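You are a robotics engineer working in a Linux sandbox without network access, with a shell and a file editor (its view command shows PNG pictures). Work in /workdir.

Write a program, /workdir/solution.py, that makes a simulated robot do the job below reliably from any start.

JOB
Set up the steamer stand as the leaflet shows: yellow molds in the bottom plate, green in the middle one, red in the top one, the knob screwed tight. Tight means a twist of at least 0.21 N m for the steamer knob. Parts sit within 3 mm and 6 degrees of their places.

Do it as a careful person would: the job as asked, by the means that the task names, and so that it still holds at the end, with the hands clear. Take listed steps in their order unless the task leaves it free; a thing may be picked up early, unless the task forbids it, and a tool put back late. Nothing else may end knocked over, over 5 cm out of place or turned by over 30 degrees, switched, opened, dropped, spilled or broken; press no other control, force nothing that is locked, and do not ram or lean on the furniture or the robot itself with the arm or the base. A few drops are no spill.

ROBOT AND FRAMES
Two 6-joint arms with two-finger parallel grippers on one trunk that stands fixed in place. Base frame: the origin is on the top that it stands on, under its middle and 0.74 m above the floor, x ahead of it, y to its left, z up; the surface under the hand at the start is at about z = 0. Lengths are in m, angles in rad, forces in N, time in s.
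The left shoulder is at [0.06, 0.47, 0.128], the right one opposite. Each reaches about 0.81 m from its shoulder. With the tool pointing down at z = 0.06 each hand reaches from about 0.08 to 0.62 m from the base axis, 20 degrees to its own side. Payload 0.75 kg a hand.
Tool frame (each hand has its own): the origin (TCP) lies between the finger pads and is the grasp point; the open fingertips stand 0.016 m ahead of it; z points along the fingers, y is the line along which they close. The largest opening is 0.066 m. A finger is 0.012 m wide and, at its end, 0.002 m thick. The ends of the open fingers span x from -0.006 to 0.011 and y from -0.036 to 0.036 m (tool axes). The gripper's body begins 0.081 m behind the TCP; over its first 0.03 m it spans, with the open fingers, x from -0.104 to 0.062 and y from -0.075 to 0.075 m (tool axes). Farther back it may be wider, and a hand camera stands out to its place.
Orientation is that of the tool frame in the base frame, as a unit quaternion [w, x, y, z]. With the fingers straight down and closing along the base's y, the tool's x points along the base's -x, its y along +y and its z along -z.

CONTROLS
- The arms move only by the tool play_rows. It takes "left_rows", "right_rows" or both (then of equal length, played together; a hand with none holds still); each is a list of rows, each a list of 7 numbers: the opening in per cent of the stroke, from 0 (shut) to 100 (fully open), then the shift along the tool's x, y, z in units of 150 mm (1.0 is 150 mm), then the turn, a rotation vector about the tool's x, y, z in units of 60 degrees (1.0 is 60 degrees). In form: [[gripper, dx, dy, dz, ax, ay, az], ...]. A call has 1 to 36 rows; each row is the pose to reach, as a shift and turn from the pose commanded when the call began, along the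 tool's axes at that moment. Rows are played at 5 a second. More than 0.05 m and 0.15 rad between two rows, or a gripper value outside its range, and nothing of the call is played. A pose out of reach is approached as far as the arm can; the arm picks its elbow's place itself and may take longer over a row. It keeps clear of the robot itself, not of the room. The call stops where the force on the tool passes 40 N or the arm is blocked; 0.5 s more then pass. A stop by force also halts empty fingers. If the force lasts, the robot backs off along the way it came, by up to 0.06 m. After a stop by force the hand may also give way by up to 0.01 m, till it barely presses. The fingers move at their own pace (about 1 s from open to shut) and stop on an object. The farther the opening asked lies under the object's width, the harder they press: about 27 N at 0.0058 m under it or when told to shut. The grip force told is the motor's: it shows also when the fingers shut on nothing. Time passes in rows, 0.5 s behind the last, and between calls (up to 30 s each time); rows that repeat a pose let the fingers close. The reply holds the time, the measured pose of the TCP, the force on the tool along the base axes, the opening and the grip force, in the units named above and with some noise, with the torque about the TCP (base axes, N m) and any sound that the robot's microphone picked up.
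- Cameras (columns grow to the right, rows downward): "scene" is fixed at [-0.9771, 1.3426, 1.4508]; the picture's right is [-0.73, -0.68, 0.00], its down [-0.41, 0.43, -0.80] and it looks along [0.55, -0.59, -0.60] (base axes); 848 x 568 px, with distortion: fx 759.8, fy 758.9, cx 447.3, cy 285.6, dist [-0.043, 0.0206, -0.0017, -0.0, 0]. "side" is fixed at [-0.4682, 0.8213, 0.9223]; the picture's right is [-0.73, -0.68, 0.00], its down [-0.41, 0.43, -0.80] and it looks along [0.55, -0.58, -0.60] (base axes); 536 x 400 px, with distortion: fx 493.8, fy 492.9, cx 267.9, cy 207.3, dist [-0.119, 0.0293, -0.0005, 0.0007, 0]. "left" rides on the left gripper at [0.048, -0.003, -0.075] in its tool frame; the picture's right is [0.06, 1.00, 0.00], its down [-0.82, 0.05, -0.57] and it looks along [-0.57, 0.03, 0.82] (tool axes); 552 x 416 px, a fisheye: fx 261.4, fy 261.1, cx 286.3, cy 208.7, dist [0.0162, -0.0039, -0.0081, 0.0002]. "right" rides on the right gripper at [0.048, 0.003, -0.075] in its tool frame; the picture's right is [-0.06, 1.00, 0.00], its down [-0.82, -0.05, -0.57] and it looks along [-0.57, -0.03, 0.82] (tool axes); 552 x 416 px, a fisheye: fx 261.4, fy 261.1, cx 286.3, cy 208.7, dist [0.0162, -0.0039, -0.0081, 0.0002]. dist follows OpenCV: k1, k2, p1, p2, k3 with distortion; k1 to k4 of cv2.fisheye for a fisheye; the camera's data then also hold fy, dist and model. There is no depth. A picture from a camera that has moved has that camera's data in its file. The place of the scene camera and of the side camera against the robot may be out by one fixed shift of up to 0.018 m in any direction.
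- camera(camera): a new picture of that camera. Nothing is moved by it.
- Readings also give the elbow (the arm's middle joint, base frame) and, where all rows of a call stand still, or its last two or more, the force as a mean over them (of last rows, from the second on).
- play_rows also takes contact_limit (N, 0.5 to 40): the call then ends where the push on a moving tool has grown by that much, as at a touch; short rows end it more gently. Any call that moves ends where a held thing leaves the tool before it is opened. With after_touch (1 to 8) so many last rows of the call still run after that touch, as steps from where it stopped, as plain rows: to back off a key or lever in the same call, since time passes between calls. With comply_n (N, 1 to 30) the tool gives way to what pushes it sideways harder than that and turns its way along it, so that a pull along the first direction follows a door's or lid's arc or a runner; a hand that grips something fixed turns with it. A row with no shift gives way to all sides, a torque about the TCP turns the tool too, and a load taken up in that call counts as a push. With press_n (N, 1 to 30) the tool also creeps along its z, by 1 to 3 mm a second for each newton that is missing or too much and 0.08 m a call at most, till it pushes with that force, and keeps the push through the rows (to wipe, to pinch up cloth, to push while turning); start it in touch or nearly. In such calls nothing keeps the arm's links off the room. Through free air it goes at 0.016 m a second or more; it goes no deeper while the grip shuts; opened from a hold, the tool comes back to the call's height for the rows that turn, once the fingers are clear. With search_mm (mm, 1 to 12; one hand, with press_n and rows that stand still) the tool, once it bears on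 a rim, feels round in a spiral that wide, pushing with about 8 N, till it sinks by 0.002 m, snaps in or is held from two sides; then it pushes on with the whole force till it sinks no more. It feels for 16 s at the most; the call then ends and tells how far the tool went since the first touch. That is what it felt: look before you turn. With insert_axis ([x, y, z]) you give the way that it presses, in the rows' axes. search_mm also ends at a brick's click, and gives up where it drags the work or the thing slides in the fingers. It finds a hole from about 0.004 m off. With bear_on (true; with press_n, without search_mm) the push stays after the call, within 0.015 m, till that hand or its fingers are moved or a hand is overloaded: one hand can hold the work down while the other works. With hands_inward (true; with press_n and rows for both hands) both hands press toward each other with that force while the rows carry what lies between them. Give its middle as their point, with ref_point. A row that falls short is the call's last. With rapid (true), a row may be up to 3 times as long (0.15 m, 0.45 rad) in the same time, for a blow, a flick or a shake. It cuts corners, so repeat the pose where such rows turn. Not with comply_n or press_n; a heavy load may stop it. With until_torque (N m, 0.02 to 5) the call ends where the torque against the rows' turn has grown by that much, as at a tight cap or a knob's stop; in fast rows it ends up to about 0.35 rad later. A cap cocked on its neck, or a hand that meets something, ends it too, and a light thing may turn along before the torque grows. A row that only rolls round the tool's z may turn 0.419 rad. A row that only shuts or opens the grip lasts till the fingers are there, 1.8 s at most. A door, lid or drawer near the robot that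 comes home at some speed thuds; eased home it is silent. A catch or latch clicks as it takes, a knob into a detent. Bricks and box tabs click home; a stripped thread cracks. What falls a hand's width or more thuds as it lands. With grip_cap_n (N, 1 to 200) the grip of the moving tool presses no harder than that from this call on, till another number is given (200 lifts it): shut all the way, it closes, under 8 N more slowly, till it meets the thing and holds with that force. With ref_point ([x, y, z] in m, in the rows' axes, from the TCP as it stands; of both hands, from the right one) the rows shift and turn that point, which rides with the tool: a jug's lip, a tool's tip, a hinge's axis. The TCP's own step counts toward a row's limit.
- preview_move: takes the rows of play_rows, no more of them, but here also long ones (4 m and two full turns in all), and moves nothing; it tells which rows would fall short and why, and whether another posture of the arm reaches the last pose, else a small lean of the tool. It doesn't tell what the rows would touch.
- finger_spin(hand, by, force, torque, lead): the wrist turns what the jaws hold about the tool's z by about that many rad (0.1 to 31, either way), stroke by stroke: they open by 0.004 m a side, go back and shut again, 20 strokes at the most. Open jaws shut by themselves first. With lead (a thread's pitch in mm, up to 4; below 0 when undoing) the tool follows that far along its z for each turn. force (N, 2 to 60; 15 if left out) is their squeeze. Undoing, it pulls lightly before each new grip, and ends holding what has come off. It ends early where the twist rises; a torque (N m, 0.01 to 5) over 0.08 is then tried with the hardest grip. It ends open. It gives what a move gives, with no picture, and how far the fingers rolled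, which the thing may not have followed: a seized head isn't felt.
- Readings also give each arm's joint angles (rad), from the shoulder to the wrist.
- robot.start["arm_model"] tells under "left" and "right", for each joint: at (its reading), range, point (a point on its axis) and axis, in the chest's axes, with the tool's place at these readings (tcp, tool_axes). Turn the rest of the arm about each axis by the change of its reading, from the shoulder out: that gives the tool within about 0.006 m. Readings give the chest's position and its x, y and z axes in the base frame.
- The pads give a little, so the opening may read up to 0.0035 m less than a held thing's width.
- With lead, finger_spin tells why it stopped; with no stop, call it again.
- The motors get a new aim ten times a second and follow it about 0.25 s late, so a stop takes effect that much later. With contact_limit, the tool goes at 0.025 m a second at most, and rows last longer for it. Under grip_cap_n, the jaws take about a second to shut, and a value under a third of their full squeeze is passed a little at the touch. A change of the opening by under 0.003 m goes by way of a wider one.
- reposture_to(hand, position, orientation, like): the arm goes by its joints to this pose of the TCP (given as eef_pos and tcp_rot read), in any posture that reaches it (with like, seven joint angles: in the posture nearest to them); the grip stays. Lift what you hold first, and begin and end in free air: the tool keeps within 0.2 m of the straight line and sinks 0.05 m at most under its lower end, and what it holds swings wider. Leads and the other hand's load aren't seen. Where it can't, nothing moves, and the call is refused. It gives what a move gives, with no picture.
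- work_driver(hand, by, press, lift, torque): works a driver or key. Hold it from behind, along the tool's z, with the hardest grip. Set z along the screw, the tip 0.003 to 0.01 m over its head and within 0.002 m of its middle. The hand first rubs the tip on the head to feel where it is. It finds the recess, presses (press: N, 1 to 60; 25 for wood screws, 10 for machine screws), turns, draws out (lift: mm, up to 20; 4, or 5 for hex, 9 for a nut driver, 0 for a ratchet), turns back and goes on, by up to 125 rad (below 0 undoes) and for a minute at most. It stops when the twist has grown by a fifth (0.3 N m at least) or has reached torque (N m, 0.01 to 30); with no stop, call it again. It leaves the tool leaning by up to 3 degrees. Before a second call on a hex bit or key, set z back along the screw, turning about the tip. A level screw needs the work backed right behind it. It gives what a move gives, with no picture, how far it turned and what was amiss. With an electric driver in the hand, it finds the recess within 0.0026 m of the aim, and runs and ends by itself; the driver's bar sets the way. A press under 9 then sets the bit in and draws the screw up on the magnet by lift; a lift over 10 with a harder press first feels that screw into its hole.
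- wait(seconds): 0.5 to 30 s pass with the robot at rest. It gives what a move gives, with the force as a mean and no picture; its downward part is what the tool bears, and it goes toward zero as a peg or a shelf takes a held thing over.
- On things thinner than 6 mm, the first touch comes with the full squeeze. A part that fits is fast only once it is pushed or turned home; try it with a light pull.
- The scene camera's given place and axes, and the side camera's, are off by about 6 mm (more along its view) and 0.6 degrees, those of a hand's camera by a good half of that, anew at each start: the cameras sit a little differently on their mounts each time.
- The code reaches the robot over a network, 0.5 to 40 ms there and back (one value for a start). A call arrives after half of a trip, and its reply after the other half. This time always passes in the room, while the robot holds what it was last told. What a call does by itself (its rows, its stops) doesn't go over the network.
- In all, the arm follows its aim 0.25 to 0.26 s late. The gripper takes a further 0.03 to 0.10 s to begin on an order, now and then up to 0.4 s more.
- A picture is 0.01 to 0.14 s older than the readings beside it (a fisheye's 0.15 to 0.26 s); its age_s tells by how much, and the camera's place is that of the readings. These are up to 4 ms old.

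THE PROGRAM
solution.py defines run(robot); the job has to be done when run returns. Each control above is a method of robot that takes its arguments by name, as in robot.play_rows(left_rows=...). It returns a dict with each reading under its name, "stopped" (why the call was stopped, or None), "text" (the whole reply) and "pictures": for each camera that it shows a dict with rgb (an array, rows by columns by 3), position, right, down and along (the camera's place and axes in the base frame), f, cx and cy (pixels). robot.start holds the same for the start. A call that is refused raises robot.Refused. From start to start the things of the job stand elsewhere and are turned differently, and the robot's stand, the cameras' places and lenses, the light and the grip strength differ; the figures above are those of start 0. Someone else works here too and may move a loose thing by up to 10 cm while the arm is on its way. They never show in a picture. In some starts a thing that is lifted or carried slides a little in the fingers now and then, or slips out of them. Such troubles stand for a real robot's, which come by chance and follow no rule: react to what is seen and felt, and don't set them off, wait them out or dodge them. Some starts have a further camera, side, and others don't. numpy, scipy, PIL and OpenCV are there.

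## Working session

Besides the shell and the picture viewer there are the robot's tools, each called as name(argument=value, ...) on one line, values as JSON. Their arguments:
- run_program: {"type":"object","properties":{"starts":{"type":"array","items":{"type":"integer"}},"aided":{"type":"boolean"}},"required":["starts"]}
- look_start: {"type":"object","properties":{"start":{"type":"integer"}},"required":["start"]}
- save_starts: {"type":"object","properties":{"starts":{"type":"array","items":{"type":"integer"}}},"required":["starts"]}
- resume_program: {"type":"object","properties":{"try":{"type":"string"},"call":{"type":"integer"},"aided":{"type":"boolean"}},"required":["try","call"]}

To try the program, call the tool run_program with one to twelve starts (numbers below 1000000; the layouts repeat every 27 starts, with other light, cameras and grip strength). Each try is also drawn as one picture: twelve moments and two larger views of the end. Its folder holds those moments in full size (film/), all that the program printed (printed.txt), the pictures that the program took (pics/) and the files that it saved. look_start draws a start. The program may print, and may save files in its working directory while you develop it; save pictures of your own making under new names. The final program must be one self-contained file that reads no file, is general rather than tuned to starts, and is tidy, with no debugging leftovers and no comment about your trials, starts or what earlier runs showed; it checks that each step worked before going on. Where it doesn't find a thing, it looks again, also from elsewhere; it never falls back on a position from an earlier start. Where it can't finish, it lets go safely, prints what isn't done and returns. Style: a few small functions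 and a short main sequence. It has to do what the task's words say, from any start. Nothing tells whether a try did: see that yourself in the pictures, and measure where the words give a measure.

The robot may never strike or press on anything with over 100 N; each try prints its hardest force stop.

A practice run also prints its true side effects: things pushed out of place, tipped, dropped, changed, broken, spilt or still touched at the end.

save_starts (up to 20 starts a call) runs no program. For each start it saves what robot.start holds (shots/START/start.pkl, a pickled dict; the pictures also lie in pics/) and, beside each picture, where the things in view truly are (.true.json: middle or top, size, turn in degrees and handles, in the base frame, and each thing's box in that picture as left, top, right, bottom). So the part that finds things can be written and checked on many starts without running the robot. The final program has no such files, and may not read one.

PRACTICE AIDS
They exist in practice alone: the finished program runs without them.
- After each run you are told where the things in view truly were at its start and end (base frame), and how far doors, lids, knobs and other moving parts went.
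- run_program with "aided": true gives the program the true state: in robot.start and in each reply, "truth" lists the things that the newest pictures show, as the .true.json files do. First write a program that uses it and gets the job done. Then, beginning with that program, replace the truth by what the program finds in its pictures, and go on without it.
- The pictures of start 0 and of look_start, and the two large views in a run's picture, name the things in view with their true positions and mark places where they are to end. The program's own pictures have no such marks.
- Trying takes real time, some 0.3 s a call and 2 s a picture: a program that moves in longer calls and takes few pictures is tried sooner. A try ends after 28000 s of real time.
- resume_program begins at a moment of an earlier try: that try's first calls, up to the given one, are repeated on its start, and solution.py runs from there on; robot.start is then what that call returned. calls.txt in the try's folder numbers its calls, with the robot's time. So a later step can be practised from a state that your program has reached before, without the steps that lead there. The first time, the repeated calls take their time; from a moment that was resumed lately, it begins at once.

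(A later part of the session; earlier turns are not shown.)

```bash
cd /workdir; cat src/a_geometry.py src/b_view.py src/c_models.py src/d_arm.py
```

```text
"""Assemble the steamer stand: plate, three molds, three times over, then the knob."""
from collections import namedtuple
from contextlib import suppress
from functools import partial
from itertools import product

import cv2
import numpy as np
from scipy.optimize import least_squares
from scipy.spatial.transform import Rotation

DEG = np.pi / 180
inv, norm = np.linalg.inv, np.linalg.norm


class Trouble(Exception):
    """A step did not come out as it should."""


class NoWay(Trouble):
    """An arm cannot get to a pose safely and has not moved."""


# ---------------------------------------------------------------- poses (4 x 4 matrices)

def pose(shift=(0, 0, 0), turn=(0, 0, 0)):
    """Pose(s) from a shift and a rotation vector."""
    shift, turn = np.broadcast_arrays(np.asarray(shift, float), np.asarray(turn, float))
    T = np.zeros(shift.shape[:-1] + (4, 4))
    T[..., :3, :3] = Rotation.from_rotvec(np.array(turn)).as_matrix()
    T[..., :3, 3], T[..., 3, 3] = shift, 1
    return T


def about_z(angle):
    return pose(turn=np.multiply.outer(angle, (0, 0, 1)))


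def about_y(angle):
    return pose(turn=np.multiply.outer(angle, (0, 1, 0)))


def up(height):
    return pose(np.multiply.outer(height, (0, 0, 1)))


def place(T):
    return T[..., :3, 3]


def turn_of(T):
    return Rotation.from_matrix(T[..., :3, :3]).as_rotvec()


def heading(T):
    """How far T is turned about the vertical, by its y axis."""
    return np.arctan2(-T[0, 1], T[1, 1])


def tilt(T):
    return np.arccos(np.clip(T[2, 2], -1, 1))


def apply(T, points):
    return points @ np.swapaxes(T[..., :3, :3], -1, -2) + T[..., None, :3, 3]


def wrap(angle, period=2 * np.pi):
    return (angle + period / 2) % period - period / 2


def gap(A, B):
    """Level distance between two poses."""
    return norm(A[..., :2, 3] - B[..., :2, 3], axis=-1)


def agree(A, B, shift, lean):
    """Whether two poses lie within a distance, and their z axes within so many degrees."""
    return norm(place(A) - place(B)) < shift and tilt(inv(A) @ B) < lean * DEG


def grid(*axes):
    return np.stack(np.meshgrid(*axes, indexing="ij"), -1).reshape(-1, len(axes)).astype(float)


def spread(limit, step):
    return np.arange(-limit, limit + step / 2, step)


def sweep(x=0, y=0, z=0, rx=0, ry=0, rz=0):
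    """Poses for all combinations of these shifts (mm) and turns (degrees)."""
    values = grid(x, y, z, rx, ry, rz)
    return pose(values[:, :3] / 1000, values[:, 3:] * DEG)


def around(T, height, reach, step):
    """Level places at a height, up to so many millimetres from a pose."""
    return pose((*T[:2, 3], height)) @ sweep(spread(reach, step), spread(reach, step))


# ---------------------------------------------------------------- pictures
# A model gives a part's outline as seen from an eye: rows of a point, the direction of the edge
# there, and its sort. PLAIN is any edge; the other sorts are darker or of that colour inside.

PLAIN, DARK, YELLOW, GREEN, RED = range(5)


def likeness(rgb):
    """For each pixel and each sort, how much it looks like it (over 0.5: it does). PLAIN is grey."""
    top = rgb.max(2)
    grey = rgb[(rgb.min(2) > 0.7 * top) & (top > 50) & (top < 245)]
    r, g, b = np.moveaxis(rgb / np.median(grey / grey.mean(1, keepdims=True), 0), 2, 0)
    top = np.maximum(r, g) + 10
    plain = 0.85 - abs(r - b) / top - abs(r - g) / top
    dark = np.minimum(1.25 - top / np.median(grey), plain + 0.3)
    return np.dstack([plain, dark, (np.minimum(g, 2 * r - g) - b) / top + 0.03, (g - r) / top + 0.25, (r - g) / top])


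class View:
    """A hand camera's picture with the camera's pose."""

    def __init__(self, picture, camera):
        self.lens, self.camera = picture, camera
        self.rgb = cv2.GaussianBlur(picture["rgb"].astype(np.float32), (0, 0), 0.7)
        self.like = likeness(self.rgb)
        tone = 16 * np.sqrt(self.rgb + 15)
        self.slopes = [cv2.Scharr(image, -1, 1, 0) / 32 + 1j * cv2.Scharr(image, -1, 0, 1) / 32
                       for image in (tone, np.dstack([2 * tone.max(2), -150 * self.like[..., 2:].clip(0.2, 0.8)]))]
        v, u = np.indices(self.rgb.shape[:2])
        self.open = (np.hypot(u - picture["cx"], v - picture["cy"]) < 1.05 * picture["f"]).astype(np.uint8)

    def project(self, points):
        """Pixels as complex numbers: column + i row."""
        x, y, z = np.moveaxis((points - place(self.camera)) @ self.camera[:3, :3], -1, 0).astype(np.float32)
        r = np.hypot(x, y) + 1e-9
        angle = np.arctan2(r, z)
        scale = angle * np.polyval(np.float32([*self.lens["dist"][::-1], 1]), angle ** 2) / r
        return self.lens["cx"] + self.lens["f"] * scale * x + 1j * (self.lens["cy"] + self.lens["fy"] * scale * y)

    def hide(self, *loops):
        """Leave out what lies behind a polygon in space; further loops are holes in it."""
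        edges = [self.project(np.concatenate(np.linspace(loop, np.roll(loop, -1, 0), 8, axis=1))) for loop in loops]
        pixels = [np.rint(np.c_[edge.real, edge.imag]).astype(np.int32) for edge in edges]
        cv2.fillPoly(self.open, pixels, 0)
        cv2.polylines(self.open, pixels, True, 0, 5)

    @staticmethod
    def sample(image, pixels):
        if np.iscomplexobj(image):
            return View.sample(image.real, pixels) + 1j * View.sample(image.imag, pixels)
        return cv2.remap(image, np.float32(pixels.real), np.float32(pixels.imag), cv2.INTER_LINEAR)

    def share(self, sort, points):
        """For each row of points, the share that is in sight and looks like this sort."""
        return self.sample((5 * self.like[..., sort] - 1.75).clip(0, 1) * self.open, self.project(points)).mean(1)

    def outline(self, model, T):
        return model(place(inv(T) @ self.camera))

    def image_of(self, outline, T):
        """Pixels and unit normals of an outline at the pose(s) T."""
        pixels = self.project(apply(T, outline[:, :3]))
        along = self.project(apply(T, outline[:, :3] + 5e-4 * outline[:, 3:6])) - pixels
        return pixels, -1j * along / (abs(along) + 1e-9)

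    def field(self, blur):
        """Blurred directions of the edges of each sort; the angle of PLAIN ones is doubled."""
        plain, signed = (self.slopes[0] ** 2).sum(2), self.slopes[1] * abs(self.slopes[1])
        field = np.dstack([plain, signed])
        field *= self.open[..., None] / (abs(field) + 20)
        return cv2.GaussianBlur(field.view(np.float32), (0, 0), blur).view(np.complex64)

    def match(self, field, model, poses):
        """How well the outline follows the picture's edges at each of many like poses."""
        outline = self.outline(model, poses[len(poses) // 2])
        outline = outline[::1 + len(outline) // 100]
        sorts = outline[:, 6].astype(int)
        pixels, normals = self.image_of(outline, poses)
        rows, columns = [np.rint(p).astype(int).clip(0, n - 1) for p, n in zip((pixels.imag, pixels.real), field.shape)]
        return (field[rows, columns, sorts] * np.where(sorts, normals, normals ** 2).conj()).real.mean(1)

    def edges(self, pixels, normals, sorts, reach):
        """Signed distance along each normal to the likeliest edge, and whether there is one."""
        steps, each = np.arange(-reach - 1, reach + 1.01, 0.5), np.arange(len(pixels))
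        sorts = np.where((sorts == DARK) | (reach > 3), sorts, PLAIN)
        plain, signed = [self.sample(slope, pixels[:, None] + steps * normals[:, None]) * normals.conj()[:, None, None]
                         for slope in self.slopes]
        plain = norm(plain.real, axis=2) + 1j * norm(plain.imag, axis=2)
        slope = np.where(sorts[:, None], signed[each, :, sorts - 1], plain)
        across = cv2.GaussianBlur(slope.real.clip(0), (5, 1), 1)
        before, here, after = across[:, :-2], across[:, 1:-1], across[:, 2:]
        peak = (here >= before) & (here > after) & (here > 2 * abs(slope.imag[:, 1:-1])) & (here > 2.5)
        pick = each, (peak * np.sqrt(here) * np.exp(-(steps[1:-1] / reach) ** 2)).argmax(1)
        fine = 0.25 * (before - after) / np.minimum(before - 2 * here + after, -1e-6)
        return (steps[1:-1] + fine)[pick], peak.any(1)

    def compare(self, model, T, nudged, reach):
        """For each outline point: how it moves with the nudges, how far off its edge is, whether
        there is one, and whether it is in sight."""
        outline = self.outline(model, T)
        pixels, normals = self.image_of(outline, T)
        motion = ((self.project(apply(nudged, outline[:, :3])) - pixels) * normals.conj()).real.T
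        miss, found = self.edges(pixels, normals, outline[:, 6].astype(int), reach)
        return motion, miss, found, self.sample(self.open, pixels[None])[0] > 0


def best(views, model, poses, blur=1.5):
    """The pose at which the model's outline matches the pictures best."""
    return poses[sum(view.match(view.field(blur), model, poses) for view in views).argmax()]


def fit(views, model, T, shift=0.01, turn=0.1, reaches=(6, 4, 3, 2, 2)):
    """Refine a pose that is known to about shift and turn (own axes). Also gives the share of the
    outline in sight that lies on edges."""
    prior = 1 / np.r_[np.broadcast_to(shift, 3), np.broadcast_to(turn, 3)] ** 2
    x, nudge = np.zeros(6), 2e-4
    for reach in reaches:
        poses = T @ pose(*np.hsplit(x + nudge * np.eye(7, 6, -1), 2))
        findings = [view.compare(model, poses[0], poses[1:], reach) for view in views]
        motion, miss, found, seen = map(np.concatenate, zip(*findings))
        J = motion / nudge
        for scale in reach * np.array([1, 0.5, 0.25, 0.25, 0.25]):
            weight = (seen & found) / (1 + (miss / scale) ** 2) / (reach / 2) ** 2
            step = np.linalg.solve((J.T * weight) @ J + np.diag(prior), J.T @ (weight * miss) - prior * x)
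            x, miss = x + step, miss - J @ step
    support = (seen & found & (abs(miss) < 0.8)).sum() / max(seen.sum(), 0.4 * len(seen) / len(views))
    return T @ pose(x[:3], x[3:]), support


# ---------------------------------------------------------------- the parts' shapes

ROD, COLLAR, TIER = 0.181, 0.03, 0.045                  # heights of the rod, the collar and a plate with its hub
KNOB_HEIGHT = 0.197                                     # of its head, halfway down the thread
HOLES = about_z(np.array([0, 120, 240]) * DEG) @ pose((0.04, 0, 0))
MOLD_PROFILE = np.array([(11.5, -14), (16, -9), (18.2, -0.5), (21.8, 0), (21.8, 13)]) / 1000    # radius and height
KNOB_PROFILE = np.array([(8, -28), (8, -7.5), (15.2, -7), (15.2, 4), (12.5, 7)]) / 1000
FINGER = np.array([(16.8, 19.5, -25), (8.5, 2.2, 16), (8.5, 0, 16), (-1.3, 0, 16), (-16.1, 4.1, -25),
                   (-32, 8, -70), (30, 8, -85), (42, 45, -60), (33, 30, -42), (19, 24, -36)]) / 1000


def ring(radius, z, count, centre=(0, 0), lobes=0):
    way = np.exp(1j * np.linspace(0, 2 * np.pi, count, endpoint=False))
    edge = complex(*centre) + way * (radius + lobes * (way ** 8).real)
    along = way * (1j - 8 * lobes / radius * (way ** 8).imag)
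    return np.c_[edge.real, edge.imag, np.full(count, z), along.real, along.imag, np.zeros((count, 2))]


def line(start, end, count):
    way = np.subtract(end, start)
    return np.c_[start + np.linspace(0.1, 0.9, count)[:, None] * way, np.tile([*way / norm(way), PLAIN], (count, 1))]


def flanks(radius, low, high, eye, count):
    """The two sides of a cylinder."""
    toward, half = np.arctan2(eye[1], eye[0]), np.arccos(min(1, radius / norm(eye[:2])))
    sides = [radius * np.array([np.cos(a), np.sin(a)]) for a in (toward - half, toward + half)]
    return np.vstack([line((*side, low), (*side, high), count) for side in sides])


def facing(circle, eye):
    """Which points of a ring lie on the side toward the eye."""
    return (np.cross(circle[:, 3:6], (0, 0, 1)) * (eye - circle[:, :3])).sum(1) > 0


def passing(outline, eye, profile):
    """The outline's points whose lines of sight miss a body of this profile."""
    z = np.r_[profile[:, 1], np.linspace(*profile[[0, -1], 1], 28)][:, None, None]
    way = eye - outline[:, :3]
    distance = norm(outline[:, :2] + way[:, :2] * (z - outline[:, 2:3]) / (way[:, 2:] + 1e-9), axis=2)
    return (distance > np.interp(z[:, 0], profile[:, 1], profile[:, 0]) - 0.0001).all(0)


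def enclosing(outline, eye, z, sort):
    """The outline as the border, of this sort, round the point at height z on the axis."""
    outward = (np.cross(outline[:, 3:6], outline[:, :3] - eye) * (outline[:, :3] - (0, 0, z))).sum(1)
    return np.c_[outline[:, :3], outline[:, 3:6] * np.sign(outward)[:, None], np.full(len(outline), sort)]


def finger_corners(opening):
    return [(FINGER + (0, opening / 2, 0)) * (1, side, 1) for side in (1, -1)]


def finger_outline(opening, eye):
    return np.vstack([line(c[i], c[i + 1], count) for c in finger_corners(opening)
                      for i, count in ((0, 25), (2, 8), (3, 25))])


def plate_outline(eye):
    """Origin in the middle of the upper face, x toward one of the large holes."""
    parts = [ring(0.066, 0, 90)]
    for hole in HOLES[:, :2, 3]:
        parts += [ring(0.0191, 0, 36, hole)] + [ring(0.0025, 0, 8, -k * hole) for k in (0.7, 1.05, 1.4)]
    face = np.vstack(parts)
    return np.vstack([face[passing(face, eye, grid(0.01, (0, 0.042)))], ring(0.0041, 0.042, 20)])


def deck(plates):
    """Height of the upper face of the topmost of so many plates."""
    return COLLAR + plates * TIER - 0.042


def stand_outline(plates, filled, eye):
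    """The rod, with the foot or with the topmost plate and its molds. Origin under the middle of the foot."""
    hub = COLLAR + plates * TIER
    marks, tip = ring(0.0038, ROD - 0.02, 16 * (plates < 3)), ring(0.0027, ROD, 16)
    if plates:
        base = plate_outline(eye - (0, 0, deck(plates))) + (0, 0, deck(plates), 0, 0, 0, 0)
    else:
        base, marks = ring(0.058, 0.004, 96), np.vstack([marks, ring(0.0096, 0.005, 24), ring(0.0096, hub, 24)])
    base = np.vstack([base, flanks(0.009 if plates else 0.0096, hub - 0.027, hub, eye, 8)])
    for seat in place(up(deck(plates)) @ HOLES[filled]):
        mold, shift = mold_outline(YELLOW + plates - 1, eye - seat), np.r_[seat, 0, 0, 0, 0]
        base = np.vstack([base[passing(base - shift, eye - seat, MOLD_PROFILE[3:])], mold[mold[:, 6] != DARK] + shift])
    rod = flanks(0.0039, hub, ROD, eye, 36 - 9 * plates)
    return np.vstack([base, marks[facing(marks, eye)], tip[~facing(tip, eye)], rod])


def mold_outline(colour, eye):
    """Origin in the middle of the shoulder that rests on the plate."""
    body = np.vstack([ring(r, z, 24 if z > 0 else 48) for r, z in MOLD_PROFILE] + [flanks(0.0218, 0, 0.013, eye, 5)])
    border, mouth = body[passing(body, eye, MOLD_PROFILE)], ring(0.0198, 0.013, 48)
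    return np.vstack([enclosing(border, eye, 0.003, colour), enclosing(mouth, eye, 0.013, DARK)])


def knob_outline(eye):
    """Origin in the middle of the head, x toward one of the eight lobes."""
    smooth, lobed = [np.vstack([ring(r, z, int(r * 4300), lobes=depth * (r > 0.01)) for r, z in KNOB_PROFILE]
                               + [flanks(0.008, -0.028, -0.007, eye, 8)]) for depth in (0, 0.0008)]
    return enclosing(lobed[passing(smooth, eye, KNOB_PROFILE)], eye, 0, DARK)


# ---------------------------------------------------------------- arms

UPPER_ARM, FOREARM, HAND, ELBOW_BEND = 0.30585, 0.3, 0.19974, 0.196
JOINT_LOW = np.array([-3.0, -1.6, 0.47, -2.0, 0.25, -3.0])
JOINT_HIGH = np.array([3.0, 1.2, 2.95, 2.0, 2.15, 3.0])
SAG = np.array([0, -5, 10, 0, 1, 0]) / 1000             # rad by which the joints rest past their command,
DROOP = np.array([0, 45, 0, 0, 0, 0]) / 1000            # and more for each metre of reach
FRICTION = np.array([4.5, 8.5, 8.5, 3.5, 3, 5]) / 1000  # rad by which they trail it
STIFFNESS = 250                                         # N m a rad, of shoulder and elbow
STROKE = 0.066
BASE = 0.115                                            # radius of an arm's base
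PAD = np.array([0.004, 0, 0.010])                       # middle of the pads, tool axes
MANNERS = [(1, 0, (0, 0)), (0.3, 0, (0, 0)), (3, 0, (0, 0)), (1, 0.3, (0, 0)),      # see Arm.route
           *product((1, 0.3), [0], [(-0.02, -0.01), (-0.03, -0.03), (-0.045, -0.03)])]
SLACK = np.array([0, 0, 0.003, 0.003])                  # by which obstacles are taken larger in passing
FOREARM_BALLS = grid(0, 0, np.arange(-0.2, 0, 0.04), 0.033)


def grip_pose(side, lean):
    """Tool pose with the pads at the origin, the camera toward the bearing `side`, and the hand
    leaning away from that side by `lean` (degrees)."""
    return about_z(np.add(side, 180) * DEG) @ about_y(np.add(lean, 180) * DEG) @ pose(-PAD)


def hand_balls(opening):
    """Balls (x, y, z, radius) that fill the hand and the space before its camera, tool axes."""
    finger = np.vstack([grid((1, 7), 1, 13, 3), grid((-3, 8), 5, 0, 4), grid((-5, 8), 7, -12, 6),
                        grid((-8, 9), (8, 13), -26, 8), grid((-14, 3, 20), (10, 20), (-46, -66), 12)])
    fingers = [(finger + (0, 500 * opening, 0, 0)) * (1, side, 1, 1) for side in (1, -1)]
    rail = grid((-14, 14), range(-60, 61, 20), -97, 16)
    cameras = grid(46, 0, (-82, -100), 16), grid(26, 0, -42, 14), grid((-88, -65, -42), (-10, 10), -120, 20)
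    return np.vstack([*fingers, rail, *cameras, grid(0, 0, (-135, -170, -205), 36)]) / 1000


def clearance(balls, poses, posts):
    """Least gap from balls, at each of the poses, to each upright cylinder (x, y, radius, top), in
    units of a comfortable margin, which is wider for the larger balls."""
    points = apply(poses, balls[:, :3])[..., None, :]
    aside = np.hypot(points[..., 0] - posts[:, 0], points[..., 1] - posts[:, 1]) - posts[:, 2]
    above = points[..., 2] - posts[:, 3]
    distance = np.hypot(aside.clip(0), above.clip(0)) + np.maximum(aside, above).clip(max=0)
    return ((distance - balls[:, 3:]) / (0.001 + 0.6 * balls[:, 3:])).min(-2)


def straight(start, end, step):
    """Poses on the straight way between two."""
    shift, turn = place(end) - place(start), turn_of(inv(start) @ end)
    shares = np.linspace(0, 1, int(max(norm(shift) / step, norm(turn) / 0.1)) + 2)[1:, None]
    return pose(shares * shift) @ start @ pose(turn=shares * turn)


class Arm:
    """One arm, steered so that the joints' sag and friction are made up for."""

    def __init__(self, robot, name):
        self.robot, self.name = robot, name
        self.shoulder = np.add(robot.start["chest position"], robot.start["arm_model"][name]["point"][1])
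        self.offsets = np.zeros(6)                      # true joint angles less their readings
        self.read(robot.start)
        camera = robot.start["pictures"][name]
        axes = np.transpose([camera[key] for key in ("right", "down", "along")])
        self.given_mount = self.mount = inv(self.tool) @ pose(camera["position"], turn_of(axes))
        self.command, self.grip, self.sag = self.tool, STROKE, SAG.copy()
        self.adrift = True                              # the commanded pose is known only roughly
        self.refused = []                               # postures that the robot would not take
        self.vacated = None                             # where it last took a part from the bench
        self.load, self.held = None, None               # the part in the fingers and its pose in tool axes

    def read(self, reply):
        turn = Rotation.from_quat(np.roll(reply[self.name + "_tcp_rot"], -1)).as_rotvec()
        self.angles = self.joints(pose(reply[self.name + "_eef_pos"], turn))
        self.opening, self.reply = reply[self.name + "_opening"], reply

    @property
    def tool(self):
        return self.forward(self.angles + self.offsets)

    def wrist(self, q):
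        elbow = pose(self.shoulder) @ about_z(q.T[0]) @ about_y(q.T[1] + ELBOW_BEND) @ up(UPPER_ARM)
        return elbow @ about_y(q.T[2] - ELBOW_BEND) @ up(FOREARM)

    def forward(self, q):
        return self.wrist(q) @ about_z(q.T[3]) @ about_y(q.T[4]) @ about_z(q.T[5]) @ up(HAND)

    def joints(self, T, least_bend=0):
        x, y, z = (place(T @ up(-HAND)) - self.shoulder).T
        span = np.sqrt(x * x + y * y + z * z)
        cosine = (span ** 2 - UPPER_ARM ** 2 - FOREARM ** 2) / (2 * UPPER_ARM * FOREARM)
        bend = np.arccos(np.clip(cosine, -1, np.cos(least_bend)))
        raised = np.arccos(z / span) - np.arctan2(FOREARM * np.sin(bend), UPPER_ARM + FOREARM * np.cos(bend))
        W = (inv(about_z(np.arctan2(y, x)) @ about_y(raised + bend)) @ T).T
        return np.array([np.arctan2(y, x), raised - ELBOW_BEND, bend + ELBOW_BEND, np.arctan2(W[2, 1], W[2, 0]),
                         np.arccos(W[2, 2].clip(-1, 1)), np.arctan2(W[1, 2], -W[0, 2])]).T

    def nearest(self, T):
        """Joint angles within their limits that come close to the poses."""
        return self.joints(T, JOINT_LOW[2] - ELBOW_BEND).clip(JOINT_LOW, JOINT_HIGH)

    def room(self, q, balls, posts):
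        return np.minimum(clearance(balls, self.forward(q), posts), clearance(FOREARM_BALLS, self.wrist(q), posts))

    def rate(self, poses, opening, posts, rise):
        """How good tool poses are that must also be reached higher by `rise`; under 0 is impossible."""
        q, raised = self.joints(poses), self.joints(up(rise) @ poses)
        limits = [0.05 + norm(q - other, axis=1) / 2 for other in self.refused]
        for angles in (q, raised):
            limits += [np.minimum(angles - JOINT_LOW, JOINT_HIGH - angles).min(1) / 0.3,
                       self.room(angles, hand_balls(opening), posts).min(1)]
        ease = np.min(limits, 0)
        return np.tanh(1.5 * ease) * (1 - 0.03 * abs(q[:, 5]) - 0.03 * abs(q[:, 3]) - 0.5 * abs(poses[:, 2, 1]))

    def play(self, commands, **options):
        for i in range(0, len(commands), 36):
            steps = inv(self.command) @ commands[i:i + 36]
            grip = np.full(len(steps), 100 * min(1, self.grip / STROKE))
            rows = np.c_[grip, place(steps) / 0.15, turn_of(steps) / (60 * DEG)]
            self.read(self.robot.play_rows(**{self.name + "_rows": rows.tolist()}, **options))
            self.command = commands[i:i + 36][-1]
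            short = any(words in self.reply["text"] for words in ("would meet", "at its end"))
            if short:
                self.refused.append(self.angles)
            if short or self.reply["stopped"]:
                self.command, self.adrift = self.forward(self.angles), True
                raise Trouble(f"the {self.name} arm stopped: {self.reply['stopped'] or 'out of reach'}")

    def anchor(self):
        """In free air: command the present pose outright, so that it is known again."""
        self.command = self.forward(self.nearest(self.command))
        turn = np.roll(Rotation.from_rotvec(turn_of(self.command)).as_quat(), 1)
        self.read(self.robot.reposture_to(hand=self.name, position=place(self.command).tolist(),
                                          orientation=turn.tolist()))
        self.adrift, self.sag = False, SAG.copy()

    def follow(self, q, **options):
        way = np.tanh(np.diff([self.joints(self.tool), *q], axis=0) * len(q) / 0.002)
        sag = self.sag + np.outer(gap(self.forward(q), pose(self.shoulder)), DROOP)
        commands = np.vstack([self.joints(self.command), q - self.offsets - sag + FRICTION * way])
        self.play(self.forward(np.vstack([commands[:2].mean(0), commands[1:], commands[-1]])), **options)

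    def move(self, goal, step=0.008, **options):
        self.follow(self.nearest(straight(self.tool, goal, step)), **options)

    def settle(self, goal, within=0.001):
        """Move in free air, and correct until the readings agree."""
        for _ in range(6):
            self.move(goal)
            miss = norm(place(goal) - place(self.tool))
            if miss > (0.012 if self.tool[2, 3] > goal[2, 3] else 0.02):
                raise Trouble(f"the {self.name} hand met something")
            self.sag += 0.3 * (self.joints(self.tool) - self.joints(goal)).clip(-0.01, 0.01)
            if miss < within:
                return

    def sink(self, start, depths, slack=0.004):
        """Go down under a pose step by step; tells whether nothing held the hand up."""
        for goal in up(-np.array(depths)) @ start:
            self.move(goal, 0.004)
            if self.tool[2, 3] - goal[2, 3] > slack:
                return False
        return True

    def route(self, goal, height, pace, swerve, slant):
        """Joint angles for going up to a height, across, and down to the goal. With a pace under 1 the wrist
        turns early, over 1 late; a swerve leads away from the trunk; a slant shifts the upper end of the leg
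        that is farther from the shoulder. A load is kept level, and an almost straight elbow moves slowly."""
        far = max(self.tool, goal, key=lambda T: gap(T, pose(self.shoulder)))
        tops = [(*np.multiply(slant, gap(T, far) == 0), max(0, height - T[2, 3])) for T in (self.tool, goal)]
        rise, fall = [self.nearest(pose(np.linspace(0, top, 8)) @ T) for top, T in zip(tops, (self.tool, goal))]
        q = rise[-1] + (fall[-1] - rise[-1]) * np.linspace(0, 1, 30)[:, None] ** np.repeat([1 / pace, pace], 3).clip(1)
        q[:, 0] *= 1 - swerve * np.sin(np.linspace(0, np.pi, 30))
        for _ in range(2 * bool(self.load)):
            plumb = self.forward(q)[:, 2, :3]
            righting = pose(turn=np.cross(np.linspace(plumb[0], plumb[-1], 30), plumb))
            level = self.joints(self.forward(q) @ up(-HAND) @ righting @ up(HAND))
            q = (q + wrap(level - q)).clip(JOINT_LOW, JOINT_HIGH)
        q = np.vstack([rise, q, fall[::-1]])
        steps = inv(self.forward(q[:-1])) @ self.forward(q[1:])
        sizes = [norm(place(steps), axis=1) / 0.02, norm(turn_of(steps), axis=1) / 0.11,
                 abs(np.diff(q.T)).max(0) / 0.16, abs(np.diff(np.log(q[:, 2] - ELBOW_BEND))) / 0.08]
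        rows = np.cumsum([0, *np.max(sizes, 0)])
        return np.transpose([np.interp(np.linspace(0, rows[-1], int(rows[-1]) + 2), rows, angle) for angle in q.T])

    def travel(self, goal, posts):
        """Go to a pose by the lowest way that is clear."""
        if self.rate(goal[None], self.grip or self.opening, posts, 0)[0] < -0.5:
            raise NoWay(f"the {self.name} hand has no room")
        balls = np.vstack([hand_balls(self.opening), hand_balls(self.grip or self.opening)])
        if self.load:
            shape = self.load.kind.balls
            balls = np.vstack([balls, np.c_[apply(self.held, shape[:, :3]), shape[:, 3]]])
        ways = []
        for height, manner in product(np.arange(0.03, 0.3, 0.025), MANNERS):
            q = self.route(goal, height, *manner)
            room = self.room(np.vstack([q[[0, -1]], q, (q[1:] + q[:-1]) / 2]), balls, posts + SLACK)
            if (room > np.minimum(0, room[:2].min(0) - 0.4)).all():
                risk = (np.exp(3 - 3 * room) - np.exp(3 - 3 * room[:2].min(0).clip(0.5))).clip(0).sum()
                ways.append((risk + 0.05 * len(q), q))
                if risk < 0.2:
                    break
        if not ways:
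            raise NoWay(f"the {self.name} arm has no clear way")
        self.follow(min(ways, key=lambda way: way[0])[1][1:])

    def set_grip(self, opening, **options):
        self.grip = opening
        self.play(np.array([self.command] * 2), **options)

    def grasp(self, kind):
        self.set_grip(0)
        if abs(self.opening - kind.width) > 0.004:
            raise Trouble(f"the fingers missed the {kind.name}")

    def bear_down(self, force):
        """Have the soft joints press straight down with about this force."""
        levers = np.diff(self.forward(self.angles + 1e-4 * np.tri(7, 6, -1))[:, 2, 3]) / 1e-4
        self.play(self.forward(self.joints(self.command) - np.outer(np.linspace(0, force, 6), levers / STIFFNESS)))

    def twist(self):
        """Turn the wrist a little clockwise. Gives the torque that is then read."""
        self.play(self.command @ about_z([0.05] * 3))
        return self.reply[self.name + "_moment"][2]

    def picture(self):
        return self.robot.camera(camera=self.name)["pictures"][self.name]

    def look(self):
        view = View(self.picture(), self.tool @ self.mount)
        for corners in finger_corners(self.opening):
            view.hide(apply(self.tool, corners))
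        return view

    def calibrate(self):
        """Find where the camera truly sits, from the fingertips in its picture."""
        views, model = [View(self.picture(), self.given_mount)], partial(finger_outline, self.opening)
        rough = best(views, model, sweep(spread(8, 1), spread(8, 1), spread(16, 2)))
        fingers, support = fit(views, model, rough, 0.005, 0.004, (4, 3, 2, 2))
        self.mount = inv(fingers) @ self.given_mount
        return support > 0.7
```

```bash
cd /workdir; cat src/e_parts.py src/f_bench.py
```

```text
# ---------------------------------------------------------------- finding the parts

def attitudes(tilts, step, turns=0):
    """A part tipped by each of the tilts toward bearings about `step` apart, and turned (degrees)."""
    tipped = [pose(turn=t * DEG * ring(1, 0, 1 + int(360 * np.sin(t * DEG) / step))[:, :3]) for t in tilts]
    return (np.concatenate(tipped)[:, None] @ sweep(rz=turns)).reshape(-1, 4, 4)


def grips(height, sides, leans):
    return up(height) @ grip_pose(*grid(sides, leans).T)


def beads(radius, z, size):
    return np.c_[ring(radius - size, z, 10)[:, :3], np.full(10, size)]


# rest: height of a loose part; width: between the fingers; period: degrees by which its grips repeat;
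# enough: the support at which it counts as seen; posts, balls: its shape as an obstacle and as a load.
Kind = namedtuple("Kind", "name count model colour radius rest width period enough posts balls attitudes grips")
Part = namedtuple("Part", "kind pose support")

FOOT = Kind("foot", 1, partial(stand_outline, 0, []), PLAIN,
            radius=0.058, rest=0, width=0.008, period=10, enough=0.5,
            posts=[(0.058, 0.005), (0.01, COLLAR), (0.004, ROD)], balls=beads(0.058, 0.003, 0.003),
            attitudes=attitudes(np.arange(0, 8, 1.5), 1.5), grips=grips(0.15, 0, (-30, -40)))
PLATE = Kind("plate", 3, plate_outline, PLAIN,
             radius=0.066, rest=0.011, width=0.018, period=120, enough=0.55,
             posts=[(0.066, 0), (0.009, 0.042)],
             balls=np.vstack([beads(r, 0.004, 0.012) for r in (0.066, 0.046, 0.024)]),
             attitudes=attitudes((0, 8), 8, wrap(np.arange(0, 120, 6), 120)),
             grips=grips(0.026, spread(15, 7.5), (-35, -40)))
KNOB = Kind("knob", 1, knob_outline, DARK,
            radius=0.016, rest=0.036, width=0.031, period=45, enough=0.7,
            posts=[(0.016, 0.007)], balls=grid(0, 0, (-0.02, 0), 0.012),
            attitudes=attitudes((0, 95), 15, wrap(np.arange(0, 45, 9), 45)),
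            grips=grips(-0.001, 22.5, (-25, -30, -35)))
MOLDS = [Kind(f"{name} mold", 3, partial(mold_outline, colour), colour,
              radius=0.022, rest=0.022, width=0.042, period=10, enough=0.4,
              posts=[(0.022, 0.013)], balls=np.vstack([beads(0.019, -0.005, 0.009), beads(0.023, 0.005, 0.009)]),
              attitudes=attitudes(range(0, 181, 15), 17), grips=grips(0.0085, 0, range(-30, -76, -5)))
         for name, colour in (("yellow", YELLOW), ("green", GREEN), ("red", RED))]


def disc(radius):
    return np.vstack([ring(k * radius, 0, 12)[:, :3] for k in (0.5, 0.75, 0.95)])


def locate(views, kind, guess):
    """The part that lies within a few millimetres of a place: upright, unless it clearly looks tipped.
    A wrong colour, or missing from the last picture, counts against its support."""
    scale = max(1, 0.25 / norm(place(guess) - place(views[-1].camera)))
    trials = pose(place(guess)) @ sweep(spread(8, 2), spread(8, 2), spread(6, 6 / len(views))) @ kind.attitudes[:, None]
    scores = 0.05 * kind.attitudes[:, 2:3, 2]
    for view in views:
        field = view.field(1.5 * scale)
        scores = scores + np.array([view.match(field, kind.model, poses) for poses in trials]) / len(views)
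    reaches = np.rint([4 * scale, 3 * scale, 2 * scale, 3, 2, 2])
    poses = [fit(views, kind.model, trials[i, scores[i].argmax()], 0.005, turn, reaches)[0]
             for i, turn in [(0, 0.005), *product(np.argsort(-scores.max(1))[:8], [0.2])]]
    supports = np.array([[fit([view], kind.model, T, 0.0003, 1e-4, (3, 2))[1] for view in views] for T in poses])
    choice = np.argmax(supports.mean(1) - 0.15 * np.sqrt([tilt(T) for T in poses]))
    share = max(view.share(kind.colour, apply(poses[choice], disc(kind.radius))[None])[0] for view in views)
    support = min(supports[choice].mean(), 3 * supports[choice, -1])
    return Part(kind, poses[choice], support * (min(1, share / 0.45) if kind.colour else 1))


def spot(views, kind, places):
    """The parts of one kind that the pictures show at any of these places."""
    view, radius = views[0], kind.radius
    scores = view.match(view.field(2), lambda eye: ring(radius, 0.002, 48), places) - 0.3
    if kind.colour:
        inner, outer = [view.share(kind.colour, apply(places, points))
                        for points in (disc(radius), ring(1.5 * radius, 0, 12)[:, :3])]
        scores = (scores + inner - outer / 2 - 0.4) * (inner > 0.3)
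    parts = []
    for _ in range(kind.count + 3):
        if scores.max() > 0:
            guess = places[scores.argmax()]
            parts.append(locate(views, kind, guess))
            scores[gap(places, guess) < min(1.5 * radius, 0.04)] = 0
    parts = sorted((part for part in parts if part.support > kind.enough), key=lambda part: part.support)
    if kind is FOOT:                                    # a plate's rim and hub can pass for it
        return [part for part in parts if not spot(views, PLATE, around(part.pose, PLATE.rest, 32, 4))]
    return parts


def cover(view, kind, T):
    """Leave out of a picture what a part hides."""
    if kind is PLATE:
        loops = [ring(0.066, 0, 24)] + [ring(0.018, 0, 24, hole) for hole in HOLES[:, :2, 3]]
        view.hide(*[apply(T, loop[:, :3]) for loop in loops])
    profile = grid(0.009, (0, 0.042)) if kind is PLATE else KNOB_PROFILE if kind is KNOB else MOLD_PROFILE
    for z in np.linspace(*profile[[0, -1], 1], 15):
        view.hide(apply(T, ring(np.interp(z, profile[:, 1], profile[:, 0]), z, 16)[:, :3]))


def look_in_hand(arm):
    """Find how the load sits in the fingers now. Gives the picture, less what the load hides."""
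    view, kind = arm.look(), arm.load.kind
    guesses = [(arm.tool @ arm.held, 0.005)]
    for pivot in (0, -18, 18, -30, 30):
        slides = sweep(spread(8, 1), spread(2, 1), spread(8, 2), 0, pivot + spread(9, 3))
        guesses.append((best([view], kind.model, arm.tool @ pose(PAD) @ slides @ pose(-PAD) @ arm.held, 2), 0.1))
    fits = [fit([view], kind.model, T, 0.004, turn, (10, 8, 6, 4, 3, 2, 2)) for T, turn in guesses]
    T, support = max(fits, key=lambda result: result[1] - 0.25 * np.sqrt(tilt(inv(guesses[0][0]) @ result[0])))
    trace('in hand', kind.name, T, 'slid', fmt(inv(arm.tool @ arm.held) @ T), [round(f[1], 2) for f in fits], arm.opening)
    if support < 0.26 or abs(arm.opening - kind.width) > 0.006:
        raise Trouble(f"the {kind.name} does not sit well in the fingers")
    arm.held = inv(arm.tool) @ T
    cover(view, kind, T)
    return view


# ---------------------------------------------------------------- the bench and what lies on it

FIXTURES = [(0, 0, 9, 0.01), (0, 0, 0.057, 0.12), (0, 0, 0.035, 2)]     # the table with its boards, the trunk
LOOKOUTS = [(0.21, 0.32, 180), (0.36, 0.3, 180), (0.3, 0.12, 160), (0.42, 0.32, 90), (0.42, 0.2, 20),
            (0.26, 0.22, 0), (0.32, 0.46, 200), (0.19, 0.14, 150)]
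HOVER = 0.035


class Bench:
    """Both arms, and what is known of the parts."""

    def __init__(self, robot):
        self.arms = self.left, self.right = Arm(robot, "left"), Arm(robot, "right")
        self.loose = []
        self.bearing = None                                     # the heading that all plates are given
        self.stand, self.plates, self.filled = None, 0, []      # filled: the top plate's holes that hold a mold

    def seats(self):
        return self.stand @ up(deck(self.plates)) @ HOLES

    def bears(self, part):
        return self.stand is not None and gap(part.pose, self.stand) < 0.09

    def gape(self, part):
        """The opening with which the fingers come down on a part; there is little room beside the hub."""
        return part.kind.width + (0.009 if self.bears(part) and part.kind is not PLATE else 0.018)

    def fitted(self):
        """The uppermost parts of the stand."""
        if self.stand is None:
            return []
        top = [(PLATE, self.stand @ up(deck(self.plates)))] if self.plates else []
        return [(FOOT, self.stand), *top, *product([MOLDS[self.plates - 1]], self.seats()[self.filled])]

    def posts(self, arm, ahead):
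        """Obstacles as upright cylinders. Past `ahead` room is left for the leaflet, which leans back."""
        posts = [(*T[:2, 3], radius, T[2, 3] + top * abs(T[2, 2]) + radius * np.sin(tilt(T)))
                 for kind, T, *_ in self.loose + self.fitted() for radius, top in kind.posts]
        posts += [(*other.shoulder[:2], BASE, 0.19) for other in self.arms]
        posts += [(*other.tool[:2, 3], 0.1, 2) for other in self.arms if other is not arm]
        posts += [(9 + max(0.43, ahead) + z / 2, 0, 9, z + 0.02) for z in np.arange(0, 0.25, 0.03)]
        return np.array(FIXTURES + posts)

    def go(self, arm, goal):
        margin = 0.09 if arm.load and arm.load.kind is PLATE else 0.04
        arm.travel(goal, self.posts(arm, max(arm.tool[0, 3], goal[0, 3]) + margin))
        return arm

    def lookout(self, arm, number=0):
        """Go high over the arm's own side of the bench. At the first place it is out of the other's way."""
        x, y, side = np.multiply(LOOKOUTS[number], (1, *[np.sign(arm.shoulder[1])] * 2))
        goal = pose((x, y, 0.235)) @ grip_pose(side, 0)
        return arm if agree(arm.tool, goal, 0.01, 5) else self.go(arm, goal)

    def use(self, arm):
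        self.lookout(self.right if arm is self.left else self.left)
        return arm

    def circle(self, arm, T, count):
        """Pictures of the stand from postures as unlike as can be, one by one."""
        sides, leans = grid(range(0, 360, 15), (-30, -10, 10)).T
        back = pose(np.outer(0.08 - 0.0015 * leans, (1, 0, 0)))
        poses = pose((*T[:2, 3], 0.235)) @ about_z(sides * DEG) @ back @ grip_pose(0, leans)
        ratings = self.use(arm).rate(poses, STROKE, self.posts(arm, T[0, 3] + 0.07), 0.01)
        arm.grip, q = STROKE, arm.joints(poses) * (1, 1, 1, 2, 1, 0.3)
        usable = ratings >= np.clip(np.sort(ratings)[-count], 0.1, 0.8)
        unlike = (9 + leans / 30 - abs(q[:, 5])) * usable
        for _ in range(min(count, usable.sum())):
            choice = unlike.argmax()
            unlike = np.minimum(unlike, norm(q - q[choice], axis=1))
            with suppress(NoWay):
                yield self.go(arm, poses[choice]).look()

    def peer(self, arm, T):
        """Two pictures of what a tool pose would grip: from above and, if there is room, from just over it."""
        tops = pose(place(up(0.075) @ T)) @ grip_pose(*grid(range(0, 360, 15), range(-40, 21, 15)).T)
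        hover, posts = up(HOVER + 0.04 * abs(T[2, 1])) @ T, self.posts(arm, T[0, 3] + 0.04)
        detours = norm(arm.joints(tops) - arm.joints(T), axis=1)
        ratings = arm.rate(tops, arm.grip, posts + 2 * SLACK, 0.01) - 0.1 * detours
        top = tops[np.argmax(ratings + 0.3 * tops[:, 2, 0])]
        if agree(arm.tool, hover, 0.012, 5):
            return [arm.look(), self.go(arm, top).look()][::-1]
        if arm.rate(hover[None], arm.grip, posts, 0)[0] < 0:
            hover = tops[np.argmax(ratings - 0.3 * tops[:, :3, 0] @ top[:3, 0])]
        return [self.go(arm, goal).look() for goal in (top, hover)]

    def forget(self, part):
        self.loose = [old for old in self.loose if old.kind is not part.kind or gap(old.pose, part.pose) > 0.03]

    def enter(self, part):
        """Keep a loose part in mind. A mold that sits askew in a hole is best gripped as if it were level."""
        for seat in self.seats() if self.plates else []:
            if gap(seat, part.pose) < 0.008 and tilt(part.pose) < 35 * DEG:
                part = part._replace(pose=up(0.002) @ seat)
        self.forget(part)
        self.loose.append(part)
        trace('seen', part.kind.name, part.pose, round(part.support, 2))
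        return part

    def note(self, views, kind, places=None):
        """Enter the loose parts of a kind that the pictures show."""
        if places is None:
            places = up(kind.rest) @ sweep(range(0, 560, 4), spread(320, 4) + 1000 * views[0].camera[1, 3])
        return [self.enter(part) for part in spot(views, kind, places)
                if not any(other is kind and gap(T, part.pose) < 0.03 for other, T in self.fitted())]

    def survey(self):
        """Look over the whole bench afresh. Gives the pictures."""
        views = [self.lookout(self.use(arm), number).look() for arm in self.arms for number in (1, 0)]
        self.loose = [part for part in self.loose if part.kind is FOOT]
        for view, kind in [*product(views[:2], [PLATE]), *product(views[2:], [KNOB, *MOLDS[max(0, self.plates - 1):]])]:
            self.note([view], kind)
        return views

    def find(self, kind):
        """A loose part of this kind, looked for from more places if none is known."""
        arms = self.arms[::-1] if kind.colour else self.arms
        for arm, number in product(arms, range(len(LOOKOUTS))):
            if not any(part.kind is kind for part in self.loose):
                self.note([self.lookout(self.use(arm), number).look()], kind)
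        parts = [part for part in self.loose if part.kind is kind]
        if not parts:
            raise Trouble(f"no {kind.name} is to be seen")
        return min(parts, key=lambda part: abs(part.pose[1, 3]) + tilt(part.pose) / 2 - part.support / 5)

    def look_again(self, arm, part, grip):
        """The part where it lies now, seen from close by. If it was moved, its support is 0."""
        views = self.peer(arm, part.pose @ grip)
        self.forget(part)
        now = locate(views, part.kind, part.pose)
        trace('again', part.kind.name, now.pose, round(now.support, 2))
        if now.support > 0.35:
            return self.enter(now)
        near = self.note(views[:1], part.kind, around(part.pose, part.kind.rest, 120, 3))
        if not near:
            raise Trouble(f"the {part.kind.name} is no longer there")
        return min(near, key=lambda other: gap(other.pose, part.pose))._replace(support=0)

    def sight_stand(self, views, turns, *elsewhere):
        """Bring the stand's pose up to date. Its top plate may have turned by so many degrees."""
        model = partial(stand_outline, self.plates, self.filled)
        turns *= self.plates > 0
        trials = sweep(spread(12, 1), spread(12, 1), spread(2, 2), rz=heading(self.stand) / DEG + spread(turns, 3))
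        doubt = (0.003, 0.003, 0.002), (0.003, 0.003, 0.05 if turns else 1e-5)
        fits = [fit(views, model, best(views, model, pose(place(T)) @ trials, 2.5), *doubt)
                for T in (self.stand, *elsewhere)]
        T, support = max(fits, key=lambda result: result[1])
        trace('stand', self.plates, T, self.filled, round(support, 2))
        if support < 0.22:
            raise Trouble("the stand is not where it was")
        self.stand = T

    def find_stand(self, arm):
        """Find the stand again, even if it was moved. Gives the picture."""
        rim = ring(0.066, deck(self.plates), 48) if self.plates else ring(0.058, 0.004, 48)
        for view in self.circle(arm, self.stand, 4):
            with suppress(Trouble):
                self.sight_stand([view], 45, best([view], lambda eye: rim, around(self.stand, 0, 120, 3), 2))
                return view
        raise Trouble("the stand is not to be seen")

    def inspect(self, arm):
        """See which molds are in the stand's top plate or lie on it."""
        view, kind = self.find_stand(arm), MOLDS[self.plates - 1]
        shares = view.share(kind.colour, apply(self.seats(), ring(0.015, 0.006, 24)[:, :3]))
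        trace('shares', shares.round(2))
        self.filled = [hole for hole in self.filled if shares[hole] > 0.4]
        self.note([view], kind, around(self.stand, deck(self.plates) + 0.01, 70, 2))
        for hole in set(np.flatnonzero(shares > 0.4)) - set(self.filled):
            self.enter(Part(kind, self.seats()[hole], 1))
```

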